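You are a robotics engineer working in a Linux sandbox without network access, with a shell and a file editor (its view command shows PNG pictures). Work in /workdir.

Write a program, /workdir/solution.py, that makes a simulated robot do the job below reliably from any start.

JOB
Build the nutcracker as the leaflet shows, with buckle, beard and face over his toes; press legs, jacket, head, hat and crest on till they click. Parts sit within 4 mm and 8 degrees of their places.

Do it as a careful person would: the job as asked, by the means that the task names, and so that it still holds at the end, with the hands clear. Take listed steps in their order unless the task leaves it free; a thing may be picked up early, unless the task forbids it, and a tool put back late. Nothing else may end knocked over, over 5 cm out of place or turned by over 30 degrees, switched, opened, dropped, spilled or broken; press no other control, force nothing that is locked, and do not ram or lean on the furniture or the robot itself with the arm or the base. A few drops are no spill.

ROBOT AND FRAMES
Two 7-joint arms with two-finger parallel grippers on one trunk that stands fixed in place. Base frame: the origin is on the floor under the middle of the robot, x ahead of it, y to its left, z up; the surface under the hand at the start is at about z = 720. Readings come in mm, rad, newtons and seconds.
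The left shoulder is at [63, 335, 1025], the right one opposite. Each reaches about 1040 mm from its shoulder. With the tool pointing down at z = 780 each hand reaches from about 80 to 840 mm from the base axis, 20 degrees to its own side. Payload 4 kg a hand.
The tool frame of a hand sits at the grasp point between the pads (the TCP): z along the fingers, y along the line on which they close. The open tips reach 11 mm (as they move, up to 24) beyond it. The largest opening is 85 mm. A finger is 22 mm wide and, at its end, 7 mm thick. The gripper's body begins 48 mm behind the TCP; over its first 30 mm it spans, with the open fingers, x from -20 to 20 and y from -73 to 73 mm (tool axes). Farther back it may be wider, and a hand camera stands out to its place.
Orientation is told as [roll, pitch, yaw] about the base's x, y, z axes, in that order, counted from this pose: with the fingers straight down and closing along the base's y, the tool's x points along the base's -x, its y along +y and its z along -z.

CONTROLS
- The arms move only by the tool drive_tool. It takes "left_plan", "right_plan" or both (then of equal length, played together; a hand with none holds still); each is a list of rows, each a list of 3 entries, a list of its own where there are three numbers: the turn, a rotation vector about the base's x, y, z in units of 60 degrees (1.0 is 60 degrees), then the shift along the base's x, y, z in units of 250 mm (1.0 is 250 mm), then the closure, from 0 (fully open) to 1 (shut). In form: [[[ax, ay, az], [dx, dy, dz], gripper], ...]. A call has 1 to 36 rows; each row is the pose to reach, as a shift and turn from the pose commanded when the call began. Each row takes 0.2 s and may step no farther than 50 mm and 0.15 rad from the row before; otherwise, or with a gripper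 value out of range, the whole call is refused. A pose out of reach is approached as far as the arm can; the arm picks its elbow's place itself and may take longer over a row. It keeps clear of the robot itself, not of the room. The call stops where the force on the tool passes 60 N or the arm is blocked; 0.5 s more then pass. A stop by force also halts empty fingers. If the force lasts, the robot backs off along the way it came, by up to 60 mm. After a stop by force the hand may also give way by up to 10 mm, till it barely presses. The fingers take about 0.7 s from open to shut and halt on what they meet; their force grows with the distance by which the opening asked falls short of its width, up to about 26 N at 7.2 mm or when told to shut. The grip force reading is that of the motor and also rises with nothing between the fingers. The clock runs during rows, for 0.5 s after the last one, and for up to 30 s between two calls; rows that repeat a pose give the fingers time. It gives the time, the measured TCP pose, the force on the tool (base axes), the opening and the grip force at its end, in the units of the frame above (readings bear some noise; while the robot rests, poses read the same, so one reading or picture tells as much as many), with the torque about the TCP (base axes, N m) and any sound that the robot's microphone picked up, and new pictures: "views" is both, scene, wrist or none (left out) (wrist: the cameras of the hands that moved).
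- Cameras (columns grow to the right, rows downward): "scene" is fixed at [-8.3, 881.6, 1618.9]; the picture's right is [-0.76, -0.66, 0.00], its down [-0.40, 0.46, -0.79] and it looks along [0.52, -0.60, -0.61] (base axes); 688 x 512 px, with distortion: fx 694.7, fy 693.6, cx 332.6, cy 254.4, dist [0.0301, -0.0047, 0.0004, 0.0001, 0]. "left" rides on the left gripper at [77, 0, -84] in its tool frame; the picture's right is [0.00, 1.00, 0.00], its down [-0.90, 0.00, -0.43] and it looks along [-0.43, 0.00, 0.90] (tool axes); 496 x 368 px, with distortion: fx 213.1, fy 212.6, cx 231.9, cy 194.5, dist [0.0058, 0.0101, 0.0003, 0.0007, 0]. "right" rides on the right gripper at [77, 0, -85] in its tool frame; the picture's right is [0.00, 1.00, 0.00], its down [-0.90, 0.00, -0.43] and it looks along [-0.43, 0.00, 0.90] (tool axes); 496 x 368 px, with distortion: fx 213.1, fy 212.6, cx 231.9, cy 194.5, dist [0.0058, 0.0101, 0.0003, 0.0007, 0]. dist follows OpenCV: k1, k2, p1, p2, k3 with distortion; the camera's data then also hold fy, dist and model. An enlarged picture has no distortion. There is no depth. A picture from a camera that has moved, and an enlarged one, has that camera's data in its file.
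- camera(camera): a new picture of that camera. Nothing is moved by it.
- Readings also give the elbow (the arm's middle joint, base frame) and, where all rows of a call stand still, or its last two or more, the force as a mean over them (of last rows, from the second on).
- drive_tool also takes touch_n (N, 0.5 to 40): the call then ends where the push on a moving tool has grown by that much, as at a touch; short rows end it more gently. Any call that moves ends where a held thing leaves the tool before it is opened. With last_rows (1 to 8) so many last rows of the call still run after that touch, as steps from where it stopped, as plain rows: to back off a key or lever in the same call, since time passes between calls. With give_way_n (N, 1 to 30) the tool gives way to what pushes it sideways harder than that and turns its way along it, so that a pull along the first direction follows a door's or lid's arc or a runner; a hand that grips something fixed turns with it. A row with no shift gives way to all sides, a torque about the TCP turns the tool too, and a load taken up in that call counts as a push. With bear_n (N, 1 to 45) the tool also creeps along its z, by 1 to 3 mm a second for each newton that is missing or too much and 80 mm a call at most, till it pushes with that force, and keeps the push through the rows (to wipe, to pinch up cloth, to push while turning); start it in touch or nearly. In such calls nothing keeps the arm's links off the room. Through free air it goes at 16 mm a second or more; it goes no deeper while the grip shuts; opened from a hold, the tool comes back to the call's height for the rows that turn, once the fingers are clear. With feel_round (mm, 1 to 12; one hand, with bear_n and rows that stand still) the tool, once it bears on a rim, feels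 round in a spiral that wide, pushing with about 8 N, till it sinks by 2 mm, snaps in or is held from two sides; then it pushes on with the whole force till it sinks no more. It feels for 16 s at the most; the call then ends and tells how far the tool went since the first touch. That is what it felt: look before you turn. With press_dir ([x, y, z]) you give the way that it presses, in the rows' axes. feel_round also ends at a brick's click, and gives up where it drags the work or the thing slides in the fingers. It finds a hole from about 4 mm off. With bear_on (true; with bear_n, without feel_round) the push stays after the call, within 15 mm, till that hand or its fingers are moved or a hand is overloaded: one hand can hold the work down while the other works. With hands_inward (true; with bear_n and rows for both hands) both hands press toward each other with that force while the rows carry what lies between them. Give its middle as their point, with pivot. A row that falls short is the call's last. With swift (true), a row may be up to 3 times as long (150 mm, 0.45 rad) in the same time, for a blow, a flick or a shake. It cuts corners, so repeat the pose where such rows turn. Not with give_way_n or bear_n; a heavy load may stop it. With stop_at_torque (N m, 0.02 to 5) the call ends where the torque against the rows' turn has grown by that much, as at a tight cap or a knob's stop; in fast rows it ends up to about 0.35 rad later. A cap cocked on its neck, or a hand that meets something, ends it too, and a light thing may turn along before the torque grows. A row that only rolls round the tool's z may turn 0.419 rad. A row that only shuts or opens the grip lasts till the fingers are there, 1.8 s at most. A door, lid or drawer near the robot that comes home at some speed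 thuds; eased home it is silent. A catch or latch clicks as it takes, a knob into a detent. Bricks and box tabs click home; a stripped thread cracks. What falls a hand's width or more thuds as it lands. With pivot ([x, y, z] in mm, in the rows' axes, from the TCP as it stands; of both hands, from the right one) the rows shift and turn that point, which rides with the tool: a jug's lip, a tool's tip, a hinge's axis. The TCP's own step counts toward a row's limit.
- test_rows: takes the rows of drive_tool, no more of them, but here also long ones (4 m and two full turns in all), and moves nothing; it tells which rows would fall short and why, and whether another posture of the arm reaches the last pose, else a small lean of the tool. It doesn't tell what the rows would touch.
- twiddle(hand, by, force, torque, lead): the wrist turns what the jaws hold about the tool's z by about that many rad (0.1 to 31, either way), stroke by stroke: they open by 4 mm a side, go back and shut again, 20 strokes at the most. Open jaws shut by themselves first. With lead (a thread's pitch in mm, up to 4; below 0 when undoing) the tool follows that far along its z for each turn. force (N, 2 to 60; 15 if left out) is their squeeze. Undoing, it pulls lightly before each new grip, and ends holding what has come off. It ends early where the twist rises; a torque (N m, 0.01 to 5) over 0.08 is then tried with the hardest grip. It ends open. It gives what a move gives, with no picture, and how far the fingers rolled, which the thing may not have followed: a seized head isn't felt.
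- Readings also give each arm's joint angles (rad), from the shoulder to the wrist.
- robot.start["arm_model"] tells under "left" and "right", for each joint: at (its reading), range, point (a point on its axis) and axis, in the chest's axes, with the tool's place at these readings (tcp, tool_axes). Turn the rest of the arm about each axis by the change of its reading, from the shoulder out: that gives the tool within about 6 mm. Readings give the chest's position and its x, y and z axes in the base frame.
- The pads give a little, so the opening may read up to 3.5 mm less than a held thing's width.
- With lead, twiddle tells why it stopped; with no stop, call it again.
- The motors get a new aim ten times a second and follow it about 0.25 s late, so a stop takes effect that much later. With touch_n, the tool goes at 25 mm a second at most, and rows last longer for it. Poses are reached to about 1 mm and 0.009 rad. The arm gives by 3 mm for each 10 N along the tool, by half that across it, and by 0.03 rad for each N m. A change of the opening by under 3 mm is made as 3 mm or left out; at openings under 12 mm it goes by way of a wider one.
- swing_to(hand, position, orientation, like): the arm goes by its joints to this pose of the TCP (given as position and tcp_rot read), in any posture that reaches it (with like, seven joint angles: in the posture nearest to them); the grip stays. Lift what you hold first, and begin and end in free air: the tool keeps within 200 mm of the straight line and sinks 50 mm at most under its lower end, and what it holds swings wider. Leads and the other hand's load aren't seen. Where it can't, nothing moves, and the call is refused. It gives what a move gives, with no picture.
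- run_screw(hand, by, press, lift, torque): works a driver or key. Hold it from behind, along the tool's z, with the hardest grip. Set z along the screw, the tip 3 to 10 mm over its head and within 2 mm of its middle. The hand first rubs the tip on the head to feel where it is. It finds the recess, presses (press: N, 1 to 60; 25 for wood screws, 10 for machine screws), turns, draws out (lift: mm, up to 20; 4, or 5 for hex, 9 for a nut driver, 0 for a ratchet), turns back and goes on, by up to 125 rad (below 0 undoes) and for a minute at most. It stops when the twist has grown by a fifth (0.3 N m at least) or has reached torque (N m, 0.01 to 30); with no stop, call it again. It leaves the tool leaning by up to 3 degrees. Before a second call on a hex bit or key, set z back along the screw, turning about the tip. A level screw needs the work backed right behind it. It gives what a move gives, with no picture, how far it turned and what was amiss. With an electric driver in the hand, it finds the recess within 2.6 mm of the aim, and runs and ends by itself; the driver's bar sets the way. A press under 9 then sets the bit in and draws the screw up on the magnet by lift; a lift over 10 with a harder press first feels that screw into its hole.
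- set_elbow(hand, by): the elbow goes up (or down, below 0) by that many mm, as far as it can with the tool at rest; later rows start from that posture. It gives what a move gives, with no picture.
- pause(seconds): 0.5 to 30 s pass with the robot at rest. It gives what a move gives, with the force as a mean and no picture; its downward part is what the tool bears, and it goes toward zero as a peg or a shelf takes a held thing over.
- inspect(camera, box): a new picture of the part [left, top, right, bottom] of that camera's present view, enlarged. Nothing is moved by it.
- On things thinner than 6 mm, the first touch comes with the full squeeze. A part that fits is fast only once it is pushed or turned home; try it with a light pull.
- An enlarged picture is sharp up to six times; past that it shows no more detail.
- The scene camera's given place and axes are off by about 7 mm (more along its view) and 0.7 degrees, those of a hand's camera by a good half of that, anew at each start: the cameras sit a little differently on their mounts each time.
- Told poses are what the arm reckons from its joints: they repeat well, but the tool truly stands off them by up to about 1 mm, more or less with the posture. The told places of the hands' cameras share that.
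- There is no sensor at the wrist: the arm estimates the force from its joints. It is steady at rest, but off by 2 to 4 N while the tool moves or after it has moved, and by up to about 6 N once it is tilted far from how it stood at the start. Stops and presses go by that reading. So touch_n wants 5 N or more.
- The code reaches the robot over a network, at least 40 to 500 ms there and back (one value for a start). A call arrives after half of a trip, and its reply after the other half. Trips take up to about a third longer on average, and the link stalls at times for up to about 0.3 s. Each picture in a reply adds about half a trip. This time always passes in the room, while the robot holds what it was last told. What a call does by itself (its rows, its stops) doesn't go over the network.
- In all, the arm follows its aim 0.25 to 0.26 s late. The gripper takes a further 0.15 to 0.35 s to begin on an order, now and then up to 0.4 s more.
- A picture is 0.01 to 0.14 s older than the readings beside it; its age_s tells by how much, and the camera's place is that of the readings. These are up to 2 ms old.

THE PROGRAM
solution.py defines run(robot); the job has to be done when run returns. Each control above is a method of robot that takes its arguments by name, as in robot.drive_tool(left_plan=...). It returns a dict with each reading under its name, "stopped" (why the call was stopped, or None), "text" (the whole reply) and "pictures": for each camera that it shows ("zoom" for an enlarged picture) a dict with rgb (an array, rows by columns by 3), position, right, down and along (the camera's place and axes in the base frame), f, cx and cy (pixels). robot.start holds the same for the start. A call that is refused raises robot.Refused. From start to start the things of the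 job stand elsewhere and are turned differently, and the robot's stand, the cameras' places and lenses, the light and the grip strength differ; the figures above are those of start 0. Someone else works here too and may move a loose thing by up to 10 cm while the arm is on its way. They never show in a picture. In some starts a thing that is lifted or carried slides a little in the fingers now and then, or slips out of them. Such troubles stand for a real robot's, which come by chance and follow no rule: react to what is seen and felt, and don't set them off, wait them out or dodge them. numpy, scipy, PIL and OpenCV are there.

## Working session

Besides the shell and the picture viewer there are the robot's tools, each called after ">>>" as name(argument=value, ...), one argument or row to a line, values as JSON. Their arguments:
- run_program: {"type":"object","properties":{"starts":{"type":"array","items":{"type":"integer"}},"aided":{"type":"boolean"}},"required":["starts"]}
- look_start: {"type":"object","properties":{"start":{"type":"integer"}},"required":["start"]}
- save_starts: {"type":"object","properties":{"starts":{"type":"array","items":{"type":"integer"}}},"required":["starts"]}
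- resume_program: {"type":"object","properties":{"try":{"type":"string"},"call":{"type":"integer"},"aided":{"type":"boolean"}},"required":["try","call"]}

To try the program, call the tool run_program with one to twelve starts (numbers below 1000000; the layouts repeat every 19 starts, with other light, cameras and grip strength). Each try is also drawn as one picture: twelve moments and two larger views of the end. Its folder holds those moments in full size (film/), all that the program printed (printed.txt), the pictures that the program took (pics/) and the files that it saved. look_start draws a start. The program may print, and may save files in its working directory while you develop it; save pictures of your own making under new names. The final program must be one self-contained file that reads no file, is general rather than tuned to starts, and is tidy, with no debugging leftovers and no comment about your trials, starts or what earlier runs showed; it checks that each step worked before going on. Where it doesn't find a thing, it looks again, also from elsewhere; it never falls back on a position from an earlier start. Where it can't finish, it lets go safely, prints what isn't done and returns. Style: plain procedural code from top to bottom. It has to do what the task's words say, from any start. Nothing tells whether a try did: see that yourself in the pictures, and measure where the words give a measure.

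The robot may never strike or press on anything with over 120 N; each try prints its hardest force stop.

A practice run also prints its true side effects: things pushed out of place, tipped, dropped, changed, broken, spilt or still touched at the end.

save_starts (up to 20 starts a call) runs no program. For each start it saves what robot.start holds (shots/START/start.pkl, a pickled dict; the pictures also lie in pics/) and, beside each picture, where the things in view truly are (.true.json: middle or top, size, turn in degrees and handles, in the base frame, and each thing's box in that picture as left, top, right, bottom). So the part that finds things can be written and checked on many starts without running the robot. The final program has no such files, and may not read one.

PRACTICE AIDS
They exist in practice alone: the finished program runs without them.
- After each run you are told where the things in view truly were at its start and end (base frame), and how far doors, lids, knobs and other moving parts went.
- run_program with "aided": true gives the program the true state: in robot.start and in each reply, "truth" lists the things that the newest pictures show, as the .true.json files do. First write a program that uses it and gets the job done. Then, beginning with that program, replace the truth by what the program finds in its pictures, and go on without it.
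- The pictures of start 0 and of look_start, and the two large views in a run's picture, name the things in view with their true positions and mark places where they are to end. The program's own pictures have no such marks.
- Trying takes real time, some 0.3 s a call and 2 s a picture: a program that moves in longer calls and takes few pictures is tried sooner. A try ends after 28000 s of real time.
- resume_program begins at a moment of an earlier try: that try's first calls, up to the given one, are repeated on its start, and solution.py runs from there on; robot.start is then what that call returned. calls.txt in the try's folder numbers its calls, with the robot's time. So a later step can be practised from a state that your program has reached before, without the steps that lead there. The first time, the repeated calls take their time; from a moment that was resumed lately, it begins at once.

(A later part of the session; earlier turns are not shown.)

View /tmp/last_504b.png

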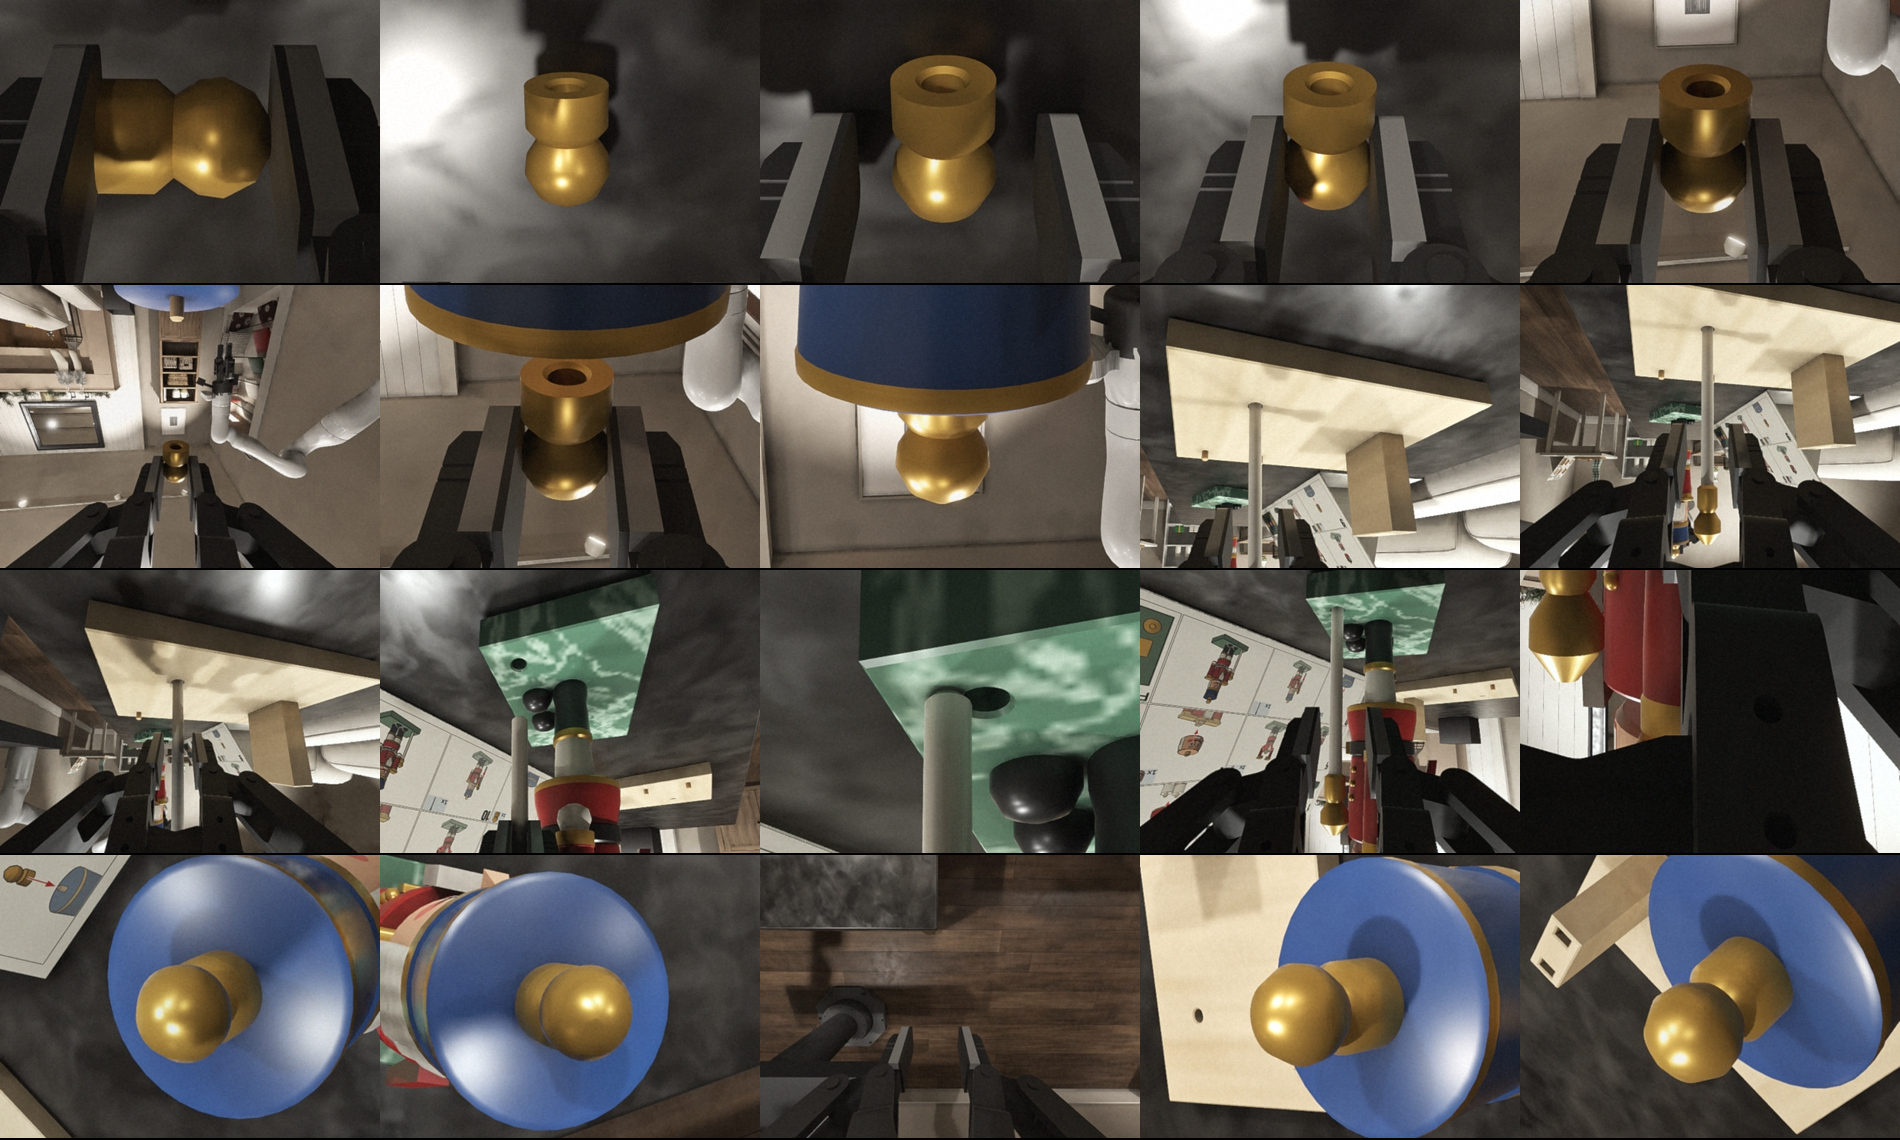

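```bash
cd /workdir; cat src/c_arm.py
```

```text
# ---------------------------------------------------------------- what the program knows

JOB = Bag()
HANDS = {}
DOWN = frame(np.diag([-1.0, 1.0, -1.0]))
UPPER_ARM, FOREARM, WRIST_TO_TCP = 420.8, 314.4, 309.5


class GiveUp(Exception):
    pass


def begin(robot):
    vars(JOB).update(robot=robot, reply=robot.start, table=720.0, poses={}, placed={}, shunned=[], grips={}, top=None,
                     fallen=set(), cramped=False, clicked=False)
    for name, side in (('left', 1), ('right', -1)):
        picture = robot.start['pictures'][name]
        hand = HANDS[name] = Bag(name=name, side=side, shoulder=np.array([61, 333 * side, 1025.0]), opening=85.0,
                                 eye_error=np.eye(4), doubt=6, gain=np.array([1.04, 1, 0.95]), load=None, hold=None)
        hand.lens = view_of(picture, hand.eye_error, hand.gain)
        hand.mount = inverse(tool(hand)) @ hand.lens.told


def kind_of(name):
    return name.split()[0]


def model_of(name):
    return MODELS[kind_of(name)]


def reading(hand, what):
    return np.array(JOB.reply[f'{hand.name}_{what}'], float)


def tool(hand):
    return frame(Rot.from_euler('xyz', reading(hand, 'tcp_rot')).as_matrix(), reading(hand, 'position')) @ DOWN


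def riders_of(name):
    """The parts that sit on the plinth or still on the board, with their places there."""
    if name != 'board':
        return JOB.placed if name == 'plinth' else {}
    return {part: seat for part, seat in ON_BOARD.items()
            if part not in JOB.poses or apart(JOB.poses[part], JOB.poses['board'] @ seat)[0] < 15}


def set_pose(name, pose):
    """Notes where a thing is; what sits on it goes with it."""
    riders = riders_of(name)
    JOB.poses[name] = pose if name in STEPS else levelled(pose)
    JOB.poses.update({part: JOB.poses[name] @ place for part, place in riders.items()})


# ---------------------------------------------------------------- reach and clearance

def tip(gap):
    """How far the finger tips stand beyond the TCP at this opening."""
    return np.sqrt(57.15 ** 2 - (gap / 2 - 5) ** 2) - 32.1


def hand_boxes(gap):
    """The hand as boxes (x from, to, y from, to, z from, to) in the tool frame, each mirrored in y."""
    g, t = gap / 2, tip(gap)
    wide = max(g + 36, 70)
    knuckle = -47 - 11 * ramp(gap, 66, 35)
    return np.array([[-11, 11, g, g + 7.5, t - 38, t], [-8, 8, g, g + 14, t - 40, t - 6],
                     [-20, 20, 0.6 * g, g + 35, -60, t - 39], [-20, 20, -wide, wide, -90, knuckle],
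                     [-20, 20, -min(g + 46, wide), min(g + 46, wide), -70, -47],
                     [-27, 27, -39, 39, -230, -88], [-38, 38, -27, 27, -230, -99], [-54, -29, -18, 18, -120, -82],
                     [37, 98, -14, 14, -124, -81], [0, 80, -47, 47, -172, -137], [-52, 52, -52, 52, -360, -230]])


def load_boxes(name):
    return np.array([np.c_[rings.min((0, 1)), rings.max((0, 1))].ravel()
                     for colour, rings in SHAPES[kind_of(name)] if colour != 'hole'])


def box_distance(poses, boxes, points, mirror=True):
    """For each pose, the least distance from its boxes to the points (below 0 where they overlap)."""
    middles, halves = np.float32(boxes[:, ::2] + boxes[:, 1::2]) / 2, np.float32(boxes[:, 1::2] - boxes[:, ::2]) / 2
    low, high = (middles - halves).min(0) - 40, (middles + halves).max(0) + 40
    out = np.full(len(poses), 40.0)
    for i, pose in enumerate(np.float32(poses)):
        local = pose[:3, :3].T @ points.T - (pose[:3, 3] @ pose[:3, :3])[:, None]
        if mirror:
            local[1] = np.abs(local[1])
        local = local[:, ((local > low[:, None]) & (local < high[:, None])).all(0)]
        if local.size:
            out[i] = min(40, (np.abs(local - middles[:, :, None]) - halves[:, :, None]).max(1).min())
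    return out


def above_table(poses, boxes):
    """How far the lowest corner of the boxes stands above the table."""
    up = poses[..., 2, :3].copy()
    up[..., 1] = -np.abs(up[..., 1])
    lowest = np.minimum(up[..., None, :] * boxes[..., ::2], up[..., None, :] * boxes[..., 1::2]).sum(-1).min(-1)
    return poses[..., 2, 3] + lowest - JOB.table


def solids_besides(name):
    return [solid for other, pose in JOB.poses.items() if other != name
            for solid in moved_solids(model_of(other).solids, pose)]


def obstacles(without=None):
    """Points on everything that stands on the table."""
    clouds = [np.array([[0, 0, 0]])]
    for name, pose in JOB.poses.items():
        if name != without:
            model = model_of(name)
            every = max(1, round((4.5 / SPACING.get(kind_of(name), 2)) ** 2))
            clouds.append(apply(pose, np.vstack([model.skin[::every], model.edge[model.sharp][::3]])))
    points = np.vstack(clouds)
    points = np.float32(points[np.abs(points[:, 2] - JOB.table) > 0.5])
    return Bag(points=points, tree=cKDTree(points))


def posture(hand, poses):
    """The arm with its elbow up: wrist and elbow, stretch, wrist bend, the forearm's roll and the whole roll."""
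    fingers = poses[..., :3, 2]
    wrist = poses[..., :3, 3] - WRIST_TO_TCP * fingers
    stretch, out = norm(wrist - hand.shoulder), unit(wrist - hand.shoulder)
    along = np.clip((UPPER_ARM ** 2 - FOREARM ** 2 + stretch ** 2) / (2 * stretch), 0, UPPER_ARM - 0.5)[..., None]
    hinge = unit(np.cross(UP, out))
    lift = np.sqrt(UPPER_ARM ** 2 - along ** 2) * np.cross(out, hinge)
    forearm = unit(wrist - hand.shoulder - along * out - lift)
    across = np.cross(hinge, forearm)
    cosine = np.sum(forearm * fingers, -1)
    closing = poses[..., :3, 1]
    closing = closing - (np.sum(closing * forearm, -1) / (1.0001 + cosine))[..., None] * (forearm + fingers)
    return Bag(wrist=wrist, hub=hand.shoulder + along * out, lift=lift, hinge=hinge, stretch=stretch,
               bend=np.arccos(cosine.clip(-1, 1)),
               roll=np.arctan2(np.sum(fingers * hinge, -1), np.sum(fingers * across, -1)),
               twist=np.arctan2(np.sum(closing * across, -1), -np.sum(closing * hinge, -1)))


def overreach(arm):
    """By about how many mm the arm is too folded, too stretched or too bent at the wrist."""
    return np.max([290 - arm.stretch, arm.stretch - 733.5, 200 * (arm.bend - 1.95)], 0)


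def in_reach(arm):
    return overreach(arm) < 0


def wrap(angle):
    return (angle + np.pi) % (2 * np.pi) - np.pi


def effort(hand, poses):
    """How awkward the poses are for the arm; endless where it can't reach them, or a little above them."""
    arm = posture(hand, poses)
    raised = norm(arm.wrist + 30 * UP - hand.shoulder)
    cost = (1.2 * ramp(raised, 660, 730) ** 2 + ramp(arm.bend, 1.6, 1.95) + 0.3 * ramp(arm.bend, 0.4, 0.1)
            + 0.5 * ramp(np.abs(wrap(arm.twist - arm.roll)), 2.2, np.pi) + 0.5 * ramp(np.abs(arm.roll), 1.2, 2.2)
            + 0.4 * np.arccos(-poses[..., 2, 2].clip(-1, 1)) ** 2 + ramp(arm.hub[..., 2] + arm.lift[..., 2], 1425, 1445))
    failures = sum((np.sum(poses[..., :3, :3] * pose[:3, :3], (-1, -2)) > 2.8)
                   & (norm(poses[..., :3, 3] - pose[:3, 3]) < 45)
                   for shunned_hand, pose in JOB.shunned if shunned_hand is hand)
    fair = in_reach(arm) & (raised < 733) & (poses[..., 2, 2] < 0.2) & (hand.side * arm.wrist[..., 1] > -180)
    return np.where(fair & (failures < 3), cost + 2 * failures, np.inf)


def near_edge(poses):
    """How near the table's front edge a part is at these poses, where it could fall to the floor."""
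    return 2 * ramp(poses[..., 0, 3], 680, 450)


def clearance(hand, poses, gap, cloud, loaded=False):
    """The least room around the hand, its forearm and, if loaded, what it holds."""
    boxes = hand_boxes(gap)
    room = np.minimum(box_distance(poses, boxes, cloud.points), above_table(poses, boxes))
    if loaded:
        room = np.minimum(room, box_distance(poses @ hand.hold, load_boxes(hand.load), cloud.points, mirror=False))
        corners = apply(hand.hold, model_of(hand.load).corners)
        room = np.minimum(room, (poses[:, 2, :3] @ corners.T).min(1) + poses[:, 2, 3] - JOB.table)
    arm = posture(hand, poses)
    sideways = norm(arm.lift)[:, None] * arm.hinge
    elbows = np.array([arm.hub + arm.lift * np.cos(a) + sideways * np.sin(a) for a in (-0.9, 0, 0.9)])
    spots = np.array([arm.wrist + (elbows - arm.wrist) * share for share in (0.2, 0.45, 0.7, 1)])
    return np.minimum(room, cloud.tree.query(spots, distance_upper_bound=100)[0].min((0, 1)) - 55)


# ---------------------------------------------------------------- moving

def between(start, end, turns=0, step=20, angle=0.12):
    """Poses from after start up to end: a straight shift, the shortest swing and a roll with extra whole turns."""
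    axis = np.cross(start[:3, 2], end[:3, 2])
    swing = unit(axis) * np.arctan2(norm(axis), start[:3, 2] @ end[:3, 2])
    roll = rotvec((spin(swing) @ start[:3, :3]).T @ end[:3, :3])[2] + 2 * np.pi * turns
    way = end[:3, 3] - start[:3, 3]
    count = int(np.ceil(max(norm(way) / step, np.hypot(norm(swing), roll) / angle, 1)))
    shares = np.arange(1, count + 1)[:, None] / count
    poses = np.tile(np.eye(4), (count, 1, 1))
    poses[:, :3, :3] = spin(shares * swing) @ start[:3, :3] @ spin(shares * roll * UP)
    poses[:, :3, 3] = start[:3, 3] + shares * way
    return poses


def rows_of(hand, start, poses):
    """The poses as rows; a turn goes on counting past half a circle."""
    rows, before = [], np.zeros(3)
    for pose in poses:
        short = rotvec(pose[:3, :3] @ start[:3, :3].T)
        before = min(short, short - 2 * np.pi * unit(short), key=lambda vector: norm(vector - before))
        rows.append([(before / np.radians(60)).tolist(), ((pose[:3, 3] - start[:3, 3]) / 250).tolist(),
                     float(np.clip(1 - hand.opening / 85, 0, 1))])
    return {f'{hand.name}_plan': rows}


def drive(hand, poses, **options):
    """Plays the poses as rows. Tells whether all were reached with no stop."""
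    start, poses = tool(hand), list(poses)
    while poses:
        count = next((i for i, pose in enumerate(poses) if i == 36 or apart(start, pose)[1] > 150), len(poses))
        JOB.reply = JOB.robot.drive_tool(**rows_of(hand, start, poses[:count]), **options)
        JOB.clicked |= 'snap' in JOB.reply['text']
        if JOB.reply['stopped'] or 'as far as the arm can' in JOB.reply['text']:
            if 'left the tool' in JOB.reply['text']:
                JOB.reply = JOB.robot.pause(seconds=1)       # the empty fingers are still closing
            return False
        start, poses = poses[count - 1], poses[count:]
    return True


def slide(hand, pose, step=20, **options):
    """A short straight move."""
    return drive(hand, [*between(tool(hand), pose, step=step, angle=0.08), pose], **options)


def settle(hand, pose, point=np.zeros(3)):
    """Nudges the hand until this point of the tool frame stands where the pose has it."""
    for share in (1, 0.7, 0.7, 0.7):
        now = tool(hand)
        miss = apply(pose, point) - apply(now, point)
        if apart(now, pose)[1] > 0.8:
            slide(hand, pose)
        elif norm(miss * [1, 1, 0.5]) > 0.8:
            slide(hand, shift(miss * share) @ now)


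def ease_off(hand):
    """Takes back the push that stays after a touch or a press, with which the next move would plunge."""
    height = tool(hand)[2, 3]
    for _ in range(5):
        push = reading(hand, 'force')[2] - hand.idle_force
        if push > 2 and tool(hand)[2, 3] < height + 0.8:
            slide(hand, shift(0.62 * push * UP) @ tool(hand))


def touch_down(hand, pose):
    """Goes slowly from free air down to this pose, or till the hand meets something."""
    hand.idle_force = reading(hand, 'force')[2]
    slide(hand, pose, step=2.5, touch_n=7.5)
    ease_off(hand)


def press(hand, force, rows, **options):
    drive(hand, rows, bear_n=force, press_dir=[0, 0, -1], **options)
    ease_off(hand)


def fingers(hand, opening):
    hand.opening = opening
    drive(hand, [tool(hand)])
    return float(reading(hand, 'finger_gap'))


def reachable(hand, poses):
    """Asks the robot whether the arm can follow these poses from where it stands."""
    picked = np.unique(np.linspace(0, len(poses) - 1, min(len(poses), 36)).round().astype(int))
    rows = rows_of(hand, tool(hand), np.array(poses)[picked])
    try:
        return 'every row is in reach' in JOB.robot.test_rows(**rows)['text']
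    except JOB.robot.Refused:
        return False


def ways_out(hand, pose, room, margin, wanted):
    """About so many chains of straight moves from this pose into the open, nowhere more cramped than there."""
    home, ahead = unit((hand.shoulder - pose[:3, 3]) * [1, 1, 0]), np.eye(3)[0]
    usual = [UP + ahead, 0.2 * UP + ahead] if hand.load else []
    usual += [UP, UP + 0.5 * home, -pose[:3, 2], UP + 1.5 * home, 0.2 * UP + home]
    around = [apply(turn('z', heading), home) + rise * UP for heading in range(0, 360, 30) for rise in (0.1, 1)]
    chain, reached, roots = [pose], [], []
    found = [chain] if room(pose[None])[0] >= margin and in_reach(posture(hand, pose)) else []
    for _ in range(5):
        least, strain = min(room(chain[-1][None])[0] - 1, margin), max(overreach(posture(hand, chain[-1])), 0)
        for directions in (usual, around):
            for direction in unit(np.array(directions)):
                poses = np.array([shift(direction * far) @ chain[-1] for far in np.r_[7, 15:330:15]])
                rooms, beyond = np.full(len(poses), -np.inf), overreach(posture(hand, poses))
                for part in np.split(np.arange(len(poses)), [2, 8]):
                    rooms[part] = np.where(beyond[part] < strain, room(poses[part]), -np.inf)
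                    if rooms[part].min() < least:
                        break
                good = np.cumprod(rooms >= least) > 0
                found += [chain + [out] for out in poses[good & (rooms >= margin) & (beyond < 0)][::3]]
                reached += [(chain + [out], spare) for out, spare in zip(poses[good], rooms[good])]
            if len(found) >= wanted:
                return found
        if not reached:
            break
        roots.append(chain[-1][:3, 3])
        chain = max(reached, key=lambda end: 20 * min(end[1], margin) + norm(end[0][-1][:3, 3] - roots).min())[0]
    return found


def burden(hand, stops):
    """The length of the way through these poses; a load counts the more, the higher and nearer the edge it goes."""
    steps = norm(np.diff(stops[:, :3, 3], axis=0))
    if hand.load:
        held = np.linspace(stops[:-1], stops[1:], 5) @ hand.hold
        steps *= 1 + np.mean(near_edge(held) * (held[..., 2, 3] - JOB.table + 50) / 25, 0)
    return steps.sum()


def routes(hand, goal):
    """Yields clear routes to the goal, the shortest first: the poses out of the start's surroundings, the extra
    turns on the way across, and the poses into the goal's."""
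    start, cloud = tool(hand), obstacles(hand.load)
    gap = max(hand.opening, reading(hand, 'finger_gap'))
    joints = reading(hand, 'joint angles')
    rolled = hand.side * (joints[6] + joints[4])

    def room(poses):
        return clearance(hand, poses, gap, cloud, hand.load is not None)

    def length(chains):
        return burden(hand, np.array(chains[0] + chains[1]))

    if room(goal[None])[0] < -2.5:
        return
    twists = [np.unwrap(np.r_[rolled, posture(hand, between(start, goal, turns)).twist])[-1] for turns in (0, -1, 1)]
    roll = np.clip(posture(hand, goal).roll, -1.6, 1.6)
    windings = sorted((abs(twist - roll) - 0.5 * (turns == 0), turns) for twist, turns in zip(twists, (0, -1, 1)))
    for margin, wanted in ((22, 8), (10, 8), (8, 150)):
        outs, ins = [ways_out(hand, pose, room, margin, wanted) for pose in (start, goal)]
        outs, ins = outs[::1 + len(outs) // 80], [chain[::-1] for chain in ins[::1 + len(ins) // 80]]
        pairs = sorted(product(outs, ins), key=length)
        for _, turns in windings[:2]:
            given = 0
            for out, into in pairs[:20] + pairs[20::1 + len(pairs) // (100 + wanted)]:
                poses = between(out[-1], into[0], turns)
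                if (in_reach(posture(hand, poses)).all() and room(poses[2::5]).min(initial=40) >= margin
                        and room(poses).min() >= margin):
                    yield out, turns, into
                    given += 1
                    if given == 2:
                        break


def along(stops, step, angle, turns=0):
    """Poses that lead through the stops, with a halt at each."""
    return [pose for start, end in zip(stops, stops[1:]) if turns or max(apart(start, end)) > 0.01
            for pose in [*between(start, end, turns, step, angle), end]]


def travel(hand, goal, then=()):
    """Goes to the goal by a clear route, provided that the arm can go on from there through the poses in then."""
    other = HANDS['left' if hand.name == 'right' else 'right']
    mine, theirs = [other.side * np.r_[pose[1, 3], posture(hand, pose).wrist[1]] for pose in (goal, tool(other))]
    if theirs.min() - mine.max() < 400 and apart(tool(other), park_pose(other))[0] > 30:
        park(other)
    for out, turns, into in routes(hand, goal):
        across = [out[-1], into[0]]
        if reachable(hand, along(out, 40, 0.2) + along(across, 40, 0.2, turns) + along(into, 40, 0.2) + [goal, *then]):
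            speed = (45, 0.14) if hand.load else (75, 0.3)
            poses = along(out, 30, 0.12) + along(across, *speed, turns) + along(into, 30, 0.12)
            return drive(hand, poses + [goal], swift=hand.load is None)
    return False


def park_pose(hand):
    return shift(430, 600 * hand.side, 1000) @ turn('y', -5) @ turn('z', 180) @ DOWN


def tangled(hand):
    """Whether the arm has wound itself into a posture that hems it in."""
    joints = reading(hand, 'joint angles')
    return abs(joints[0]) > 2 or joints[1] < 0 or abs(joints[2]) > 1.8 or abs(joints[4]) > 2 or joints[5] < 0


def park(hand):
    """Takes the hand out of the other's way, and untangles its arm."""
    pose = park_pose(hand)
    if travel(hand, pose) and not tangled(hand):
        return
    if apart(tool(hand), pose)[0] > 100 and not travel(hand, frame(tool(hand)[:3, :3], pose[:3, 3])):
        raise GiveUp(f'the {hand.name} arm finds no way back')
    angles = Rot.from_matrix((pose @ DOWN)[:3, :3]).as_euler('xyz')
    with suppress(JOB.robot.Refused):
        JOB.reply = JOB.robot.swing_to(hand=hand.name, position=pose[:3, 3].tolist(), orientation=angles.tolist(),
                                       like=[-0.7, 0.3, 0, 1.7, 0, 1.1, 0.7])


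def within_reach(hand, pose):
    """The pose, drawn toward the shoulder as far as the arm needs."""
    arm = posture(hand, pose)
    return shift(unit((hand.shoulder - arm.wrist) * [1, 1, 0]) * max(0, arm.stretch - 720) * 1.15) @ pose
```

```bash
cd /workdir; cat dev/pk.py | head -40; cat mk.sh; ls dev; cat runs/062_start504/pics/441_zoom.json | head -30; ls runs/062_start498/film; grep -n pause runs/062_start498/calls.txt
```

```text
import sys,pickle,cv2,numpy as np
# pk.py out run cols scale items...   (pN = raw picture, fN = overlay)
out,run,cols,scale=sys.argv[1],sys.argv[2],int(sys.argv[3]),float(sys.argv[4])
import glob
run=glob.glob("/workdir/runs/%03d_start%s"%(int(run.split("_")[0]),run.split("_")[1] if "_" in run else "*"))[0]
ims=[]
items=[]
for a in sys.argv[5:]:
    if '-' in a: lo,hi=a[1:].split('-'); items+=[a[0]+str(i) for i in range(int(lo),int(hi)+1)]
    else: items.append(a)
for a in items:
    if a[0]=='p':
        im=pickle.load(open(f'{run}/p{int(a[1:]):03d}.pkl','rb'))['rgb'][...,::-1].copy(); cv2.putText(im,a,(4,18),0,0.6,(0,255,255),2)
    else: im=cv2.imread(f'{run}/f{int(a[1:]):03d}.jpg')
    if im is None: continue
    ims.append(cv2.resize(im,(int(496*scale),int(368*scale)),interpolation=cv2.INTER_AREA if scale<1 else cv2.INTER_CUBIC))
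while len(ims)%cols: ims.append(ims[0]*0)
cv2.imwrite(out,np.vstack([np.hstack(ims[i:i+cols]) for i in range(0,len(ims),cols)]))
#!/bin/bash
cd /workdir
cat src/[a-f]_*.py > main.py
if [ "$1" = final ]; then cp main.py solution.py; else cat main.py dev/wrap.py > solution.py; fi
an.py
base.py
dims.py
ed.py
errs.py
final_v1.py
final_v2.py
fit1.py
fit2.pkl
fit2.py
flow_all.sh
geo.py
hk.sh
hook_drop.py
lay.py
leaflets.json
lg.sh
moved.py
pk.py
qs.py
replay.py
resume_hook.py
sheet.py
slips.py
t.py
t1.py
t_arm.py
t_board.py
t_face.py
t_face2.py
t_fall.py
t_falls.py
t_fig.py
t_fig2.py
t_flow.py
t_foot.py
t_gap.py
t_hand.py
t_head.py
t_ins.py
t_jit.py
t_leads.py
t_leaf2.py
t_leaflet.py
t_lean.py
t_plan.py
t_slips.py
t_spin.py
t_state.py
t_tip.py
truth.py
unwrap.py
wrap.py
{"position": [532.3, -105.0, 842.0], "right": [-0.7962, 0.605, -0.0074], "down": [0.1387, 0.1944, 0.9711], "along": [0.5889, 0.7722, -0.2387], "f": 346.3, "cx": 269.5, "cy": 148.9, "age_s": 0.02}00_0s.png
01_37s.png
02_72s.png
03_114s.png
04_170s.png
05_241s.png
06_311s.png
07_439s.png
08_617s.png
09_762s.png
10_892s.png
11_1011s.png
163:163 231.8 s pause
166:166 238.2 s pause
371:371 582.3 s pause
```

View /workdir/runs/062_start498/film.png

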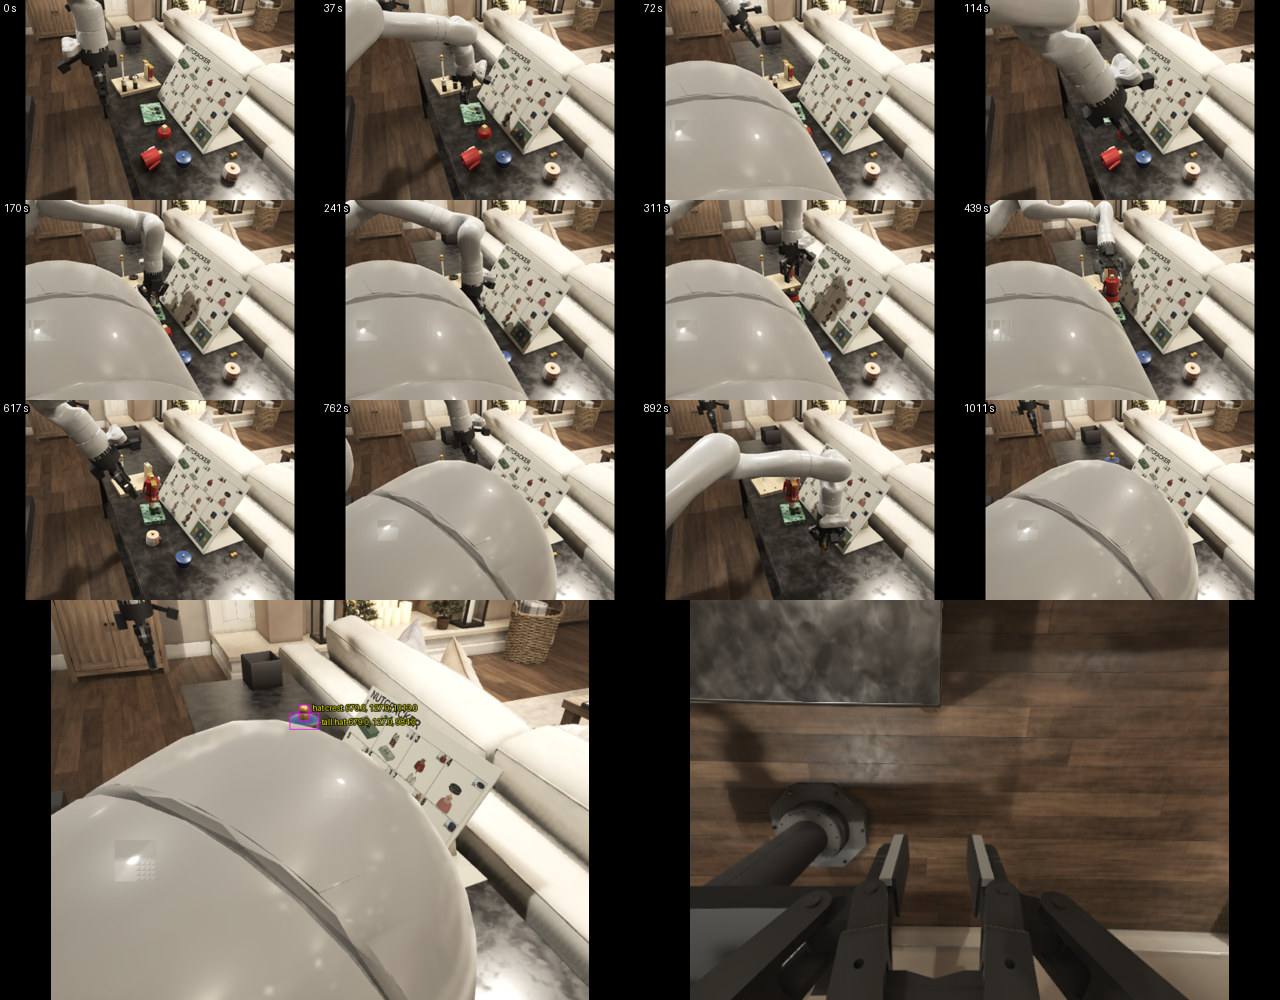

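```bash
cd /workdir; sed -n 150,400p runs/062_start498/calls.txt | awk '{d=$2-p; p=$2; printf "%s:%s(%.1f) ", $1, substr($4,1,3), d} END{print ""}'; python3 -c "
from PIL import Image, ImageDraw
import glob
r='498'
fs=sorted(glob.glob(f'runs/062_start{r}/pics/*_zoom.png'))
calls=[l.split() for l in open(f'runs/062_start{r}/calls.txt')]
ins=[int(c[0]) for c in calls if c[3]=='inspect']
print(len(fs),len(ins))
sel=[(n,f) for n,f in zip(ins,fs) if 285<=n<=400]
W=Image.new('RGB',(6*320,((len(sel)+5)//6)*238))
for k,(n,f) in enumerate(sel):
    i=Image.open(f).convert('RGB'); i.thumbnail((320,320)); ImageDraw.Draw(i).text((4,4),str(n),fill=(255,255,0)); W.paste(i,((k%6)*320,(k//6)*238))
W.save('/tmp/s498.png')
"
```

```text
150:tes(212.3) 151:dri(2.8) 152:tes(0.1) 153:dri(3.0) 154:ins(0.0) 155:dri(5.4) 156:ins(0.1) 157:dri(1.1) 158:dri(1.2) 159:dri(1.8) 160:ins(0.1) 161:tes(0.5) 162:dri(1.8) 163:pau(1.6) 164:dri(2.0) 165:dri(1.8) 166:pau(2.6) 167:ins(0.0) 168:tes(1.0) 169:dri(1.9) 170:ins(0.1) 171:dri(4.3) 172:ins(0.1) 173:dri(1.3) 174:dri(1.8) 175:ins(0.0) 176:tes(0.6) 177:dri(3.8) 178:ins(0.1) 179:ins(0.2) 180:tes(0.4) 181:dri(2.1) 182:ins(0.1) 183:dri(1.2) 184:dri(2.2) 185:dri(1.2) 186:dri(2.2) 187:ins(0.1) 188:tes(6.8) 189:dri(3.0) 190:ins(0.1) 191:dri(4.6) 192:ins(0.0) 193:dri(1.3) 194:dri(1.9) 195:dri(1.8) 196:ins(0.1) 197:tes(1.0) 198:dri(5.6) 199:dri(2.8) 200:ins(0.1) 201:ins(0.4) 202:tes(0.4) 203:dri(1.8) 204:ins(0.1) 205:dri(1.3) 206:dri(3.1) 207:dri(1.0) 208:dri(1.2) 209:dri(2.2) 210:ins(0.1) 211:tes(7.0) 212:dri(2.3) 213:ins(0.1) 214:dri(5.6) 215:ins(0.1) 216:dri(1.1) 217:dri(1.7) 218:dri(1.8) 219:ins(0.1) 220:tes(0.5) 221:dri(6.3) 222:ins(0.1) 223:ins(1.3) 224:tes(0.4) 225:dri(6.8) 226:tes(0.2) 227:dri(2.9) 228:ins(0.1) 229:ins(0.6) 230:tes(1.5) 231:dri(2.8) 232:tes(0.2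) 233:dri(6.8) 234:ins(0.1) 235:tes(1.5) 236:dri(1.8) 237:ins(0.1) 238:tes(1.7) 239:dri(1.2) 240:ins(0.1) 241:ins(1.5) 242:tes(0.3) 243:dri(4.8) 244:tes(0.2) 245:dri(2.7) 246:ins(0.1) 247:ins(0.7) 248:tes(1.4) 249:dri(2.8) 250:tes(0.2) 251:dri(4.8) 252:ins(0.1) 253:ins(0.2) 254:tes(0.4) 255:dri(4.8) 256:tes(0.1) 257:dri(2.8) 258:ins(0.1) 259:ins(0.6) 260:tes(3.2) 261:dri(2.8) 262:tes(0.4) 263:dri(4.7) 264:dri(2.6) 265:ins(0.1) 266:dri(2.3) 267:dri(1.8) 268:dri(1.0) 269:dri(1.0) 270:dri(1.2) 271:dri(2.0) 272:tes(0.3) 273:dri(3.0) 274:dri(1.6) 275:ins(0.1) 276:dri(5.3) 277:ins(0.1) 278:dri(2.2) 279:dri(1.8) 280:ins(0.1) 281:tes(0.7) 282:dri(5.6) 283:ins(0.1) 284:ins(0.2) 285:tes(0.6) 286:dri(1.5) 287:ins(0.3) 288:dri(1.1) 289:dri(2.2) 290:dri(1.0) 291:dri(2.2) 292:dri(1.0) 293:dri(1.0) 294:dri(1.1) 295:dri(2.1) 296:ins(0.0) 297:tes(9.1) 298:dri(2.7) 299:dri(1.6) 300:ins(0.1) 301:dri(4.1) 302:ins(0.1) 303:dri(1.1) 304:dri(1.4) 305:dri(1.9) 306:ins(0.1) 307:tes(0.6) 308:dri(6.1) 309:dri(1.9) 310:ins(0.1) 311:ins(0.2) 312:tes(0.8) 313:dri(3.3) 314:ins(0.1) 315:dri(1.2) 316:dri(1.0) 317:dri(2.3) 318:dri(1.0) 319:dri(1.4) 320:dri(2.0) 321:tes(0.2) 322:dri(2.6) 323:ins(0.1) 324:tes(0.6) 325:dri(2.7) 326:dri(3.2) 327:ins(0.1) 328:dri(3.9) 329:ins(0.1) 330:dri(1.7) 331:dri(1.8) 332:ins(0.0) 333:tes(0.8) 334:dri(5.6) 335:dri(2.4) 336:ins(0.1) 337:ins(0.2) 338:tes(0.9) 339:dri(1.6) 340:ins(0.0) 341:dri(1.2) 342:dri(2.2) 343:dri(1.0) 344:dri(1.1) 345:dri(2.1) 346:tes(0.1) 347:dri(2.4) 348:dri(2.2) 349:ins(0.1) 350:tes(4.7) 351:dri(2.4) 352:dri(1.2) 353:tes(0.2) 354:dri(3.3) 355:ins(0.1) 356:dri(5.9) 357:ins(0.1) 358:dri(2.4) 359:dri(0.9) 360:dri(1.7) 361:dri(2.0) 362:ins(0.1) 363:tes(2.5) 364:dri(5.4) 365:ins(0.1) 366:tes(2.5) 367:dri(4.2) 368:dri(3.8) 369:dri(1.3) 370:dri(2.0) 371:pau(3.0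) 372:ins(0.1) 373:tes(3.3) 374:dri(3.5) 375:ins(0.1) 376:ins(2.9) 377:ins(12.3) 378:ins(12.2) 379:ins(11.8) 380:tes(12.2) 381:dri(2.9) 382:tes(0.1) 383:dri(2.9) 384:ins(0.0) 385:ins(3.0) 386:ins(12.0) 387:ins(11.9) 388:ins(11.5) 389:tes(11.5) 390:dri(3.0) 391:tes(0.1) 392:dri(2.1) 393:ins(0.1) 394:tes(2.8) 395:dri(1.6) 396:ins(0.0) 397:ins(2.7) 398:ins(3.3) 399:tes(11.4) 400:dri(2.0) 
167 167
```

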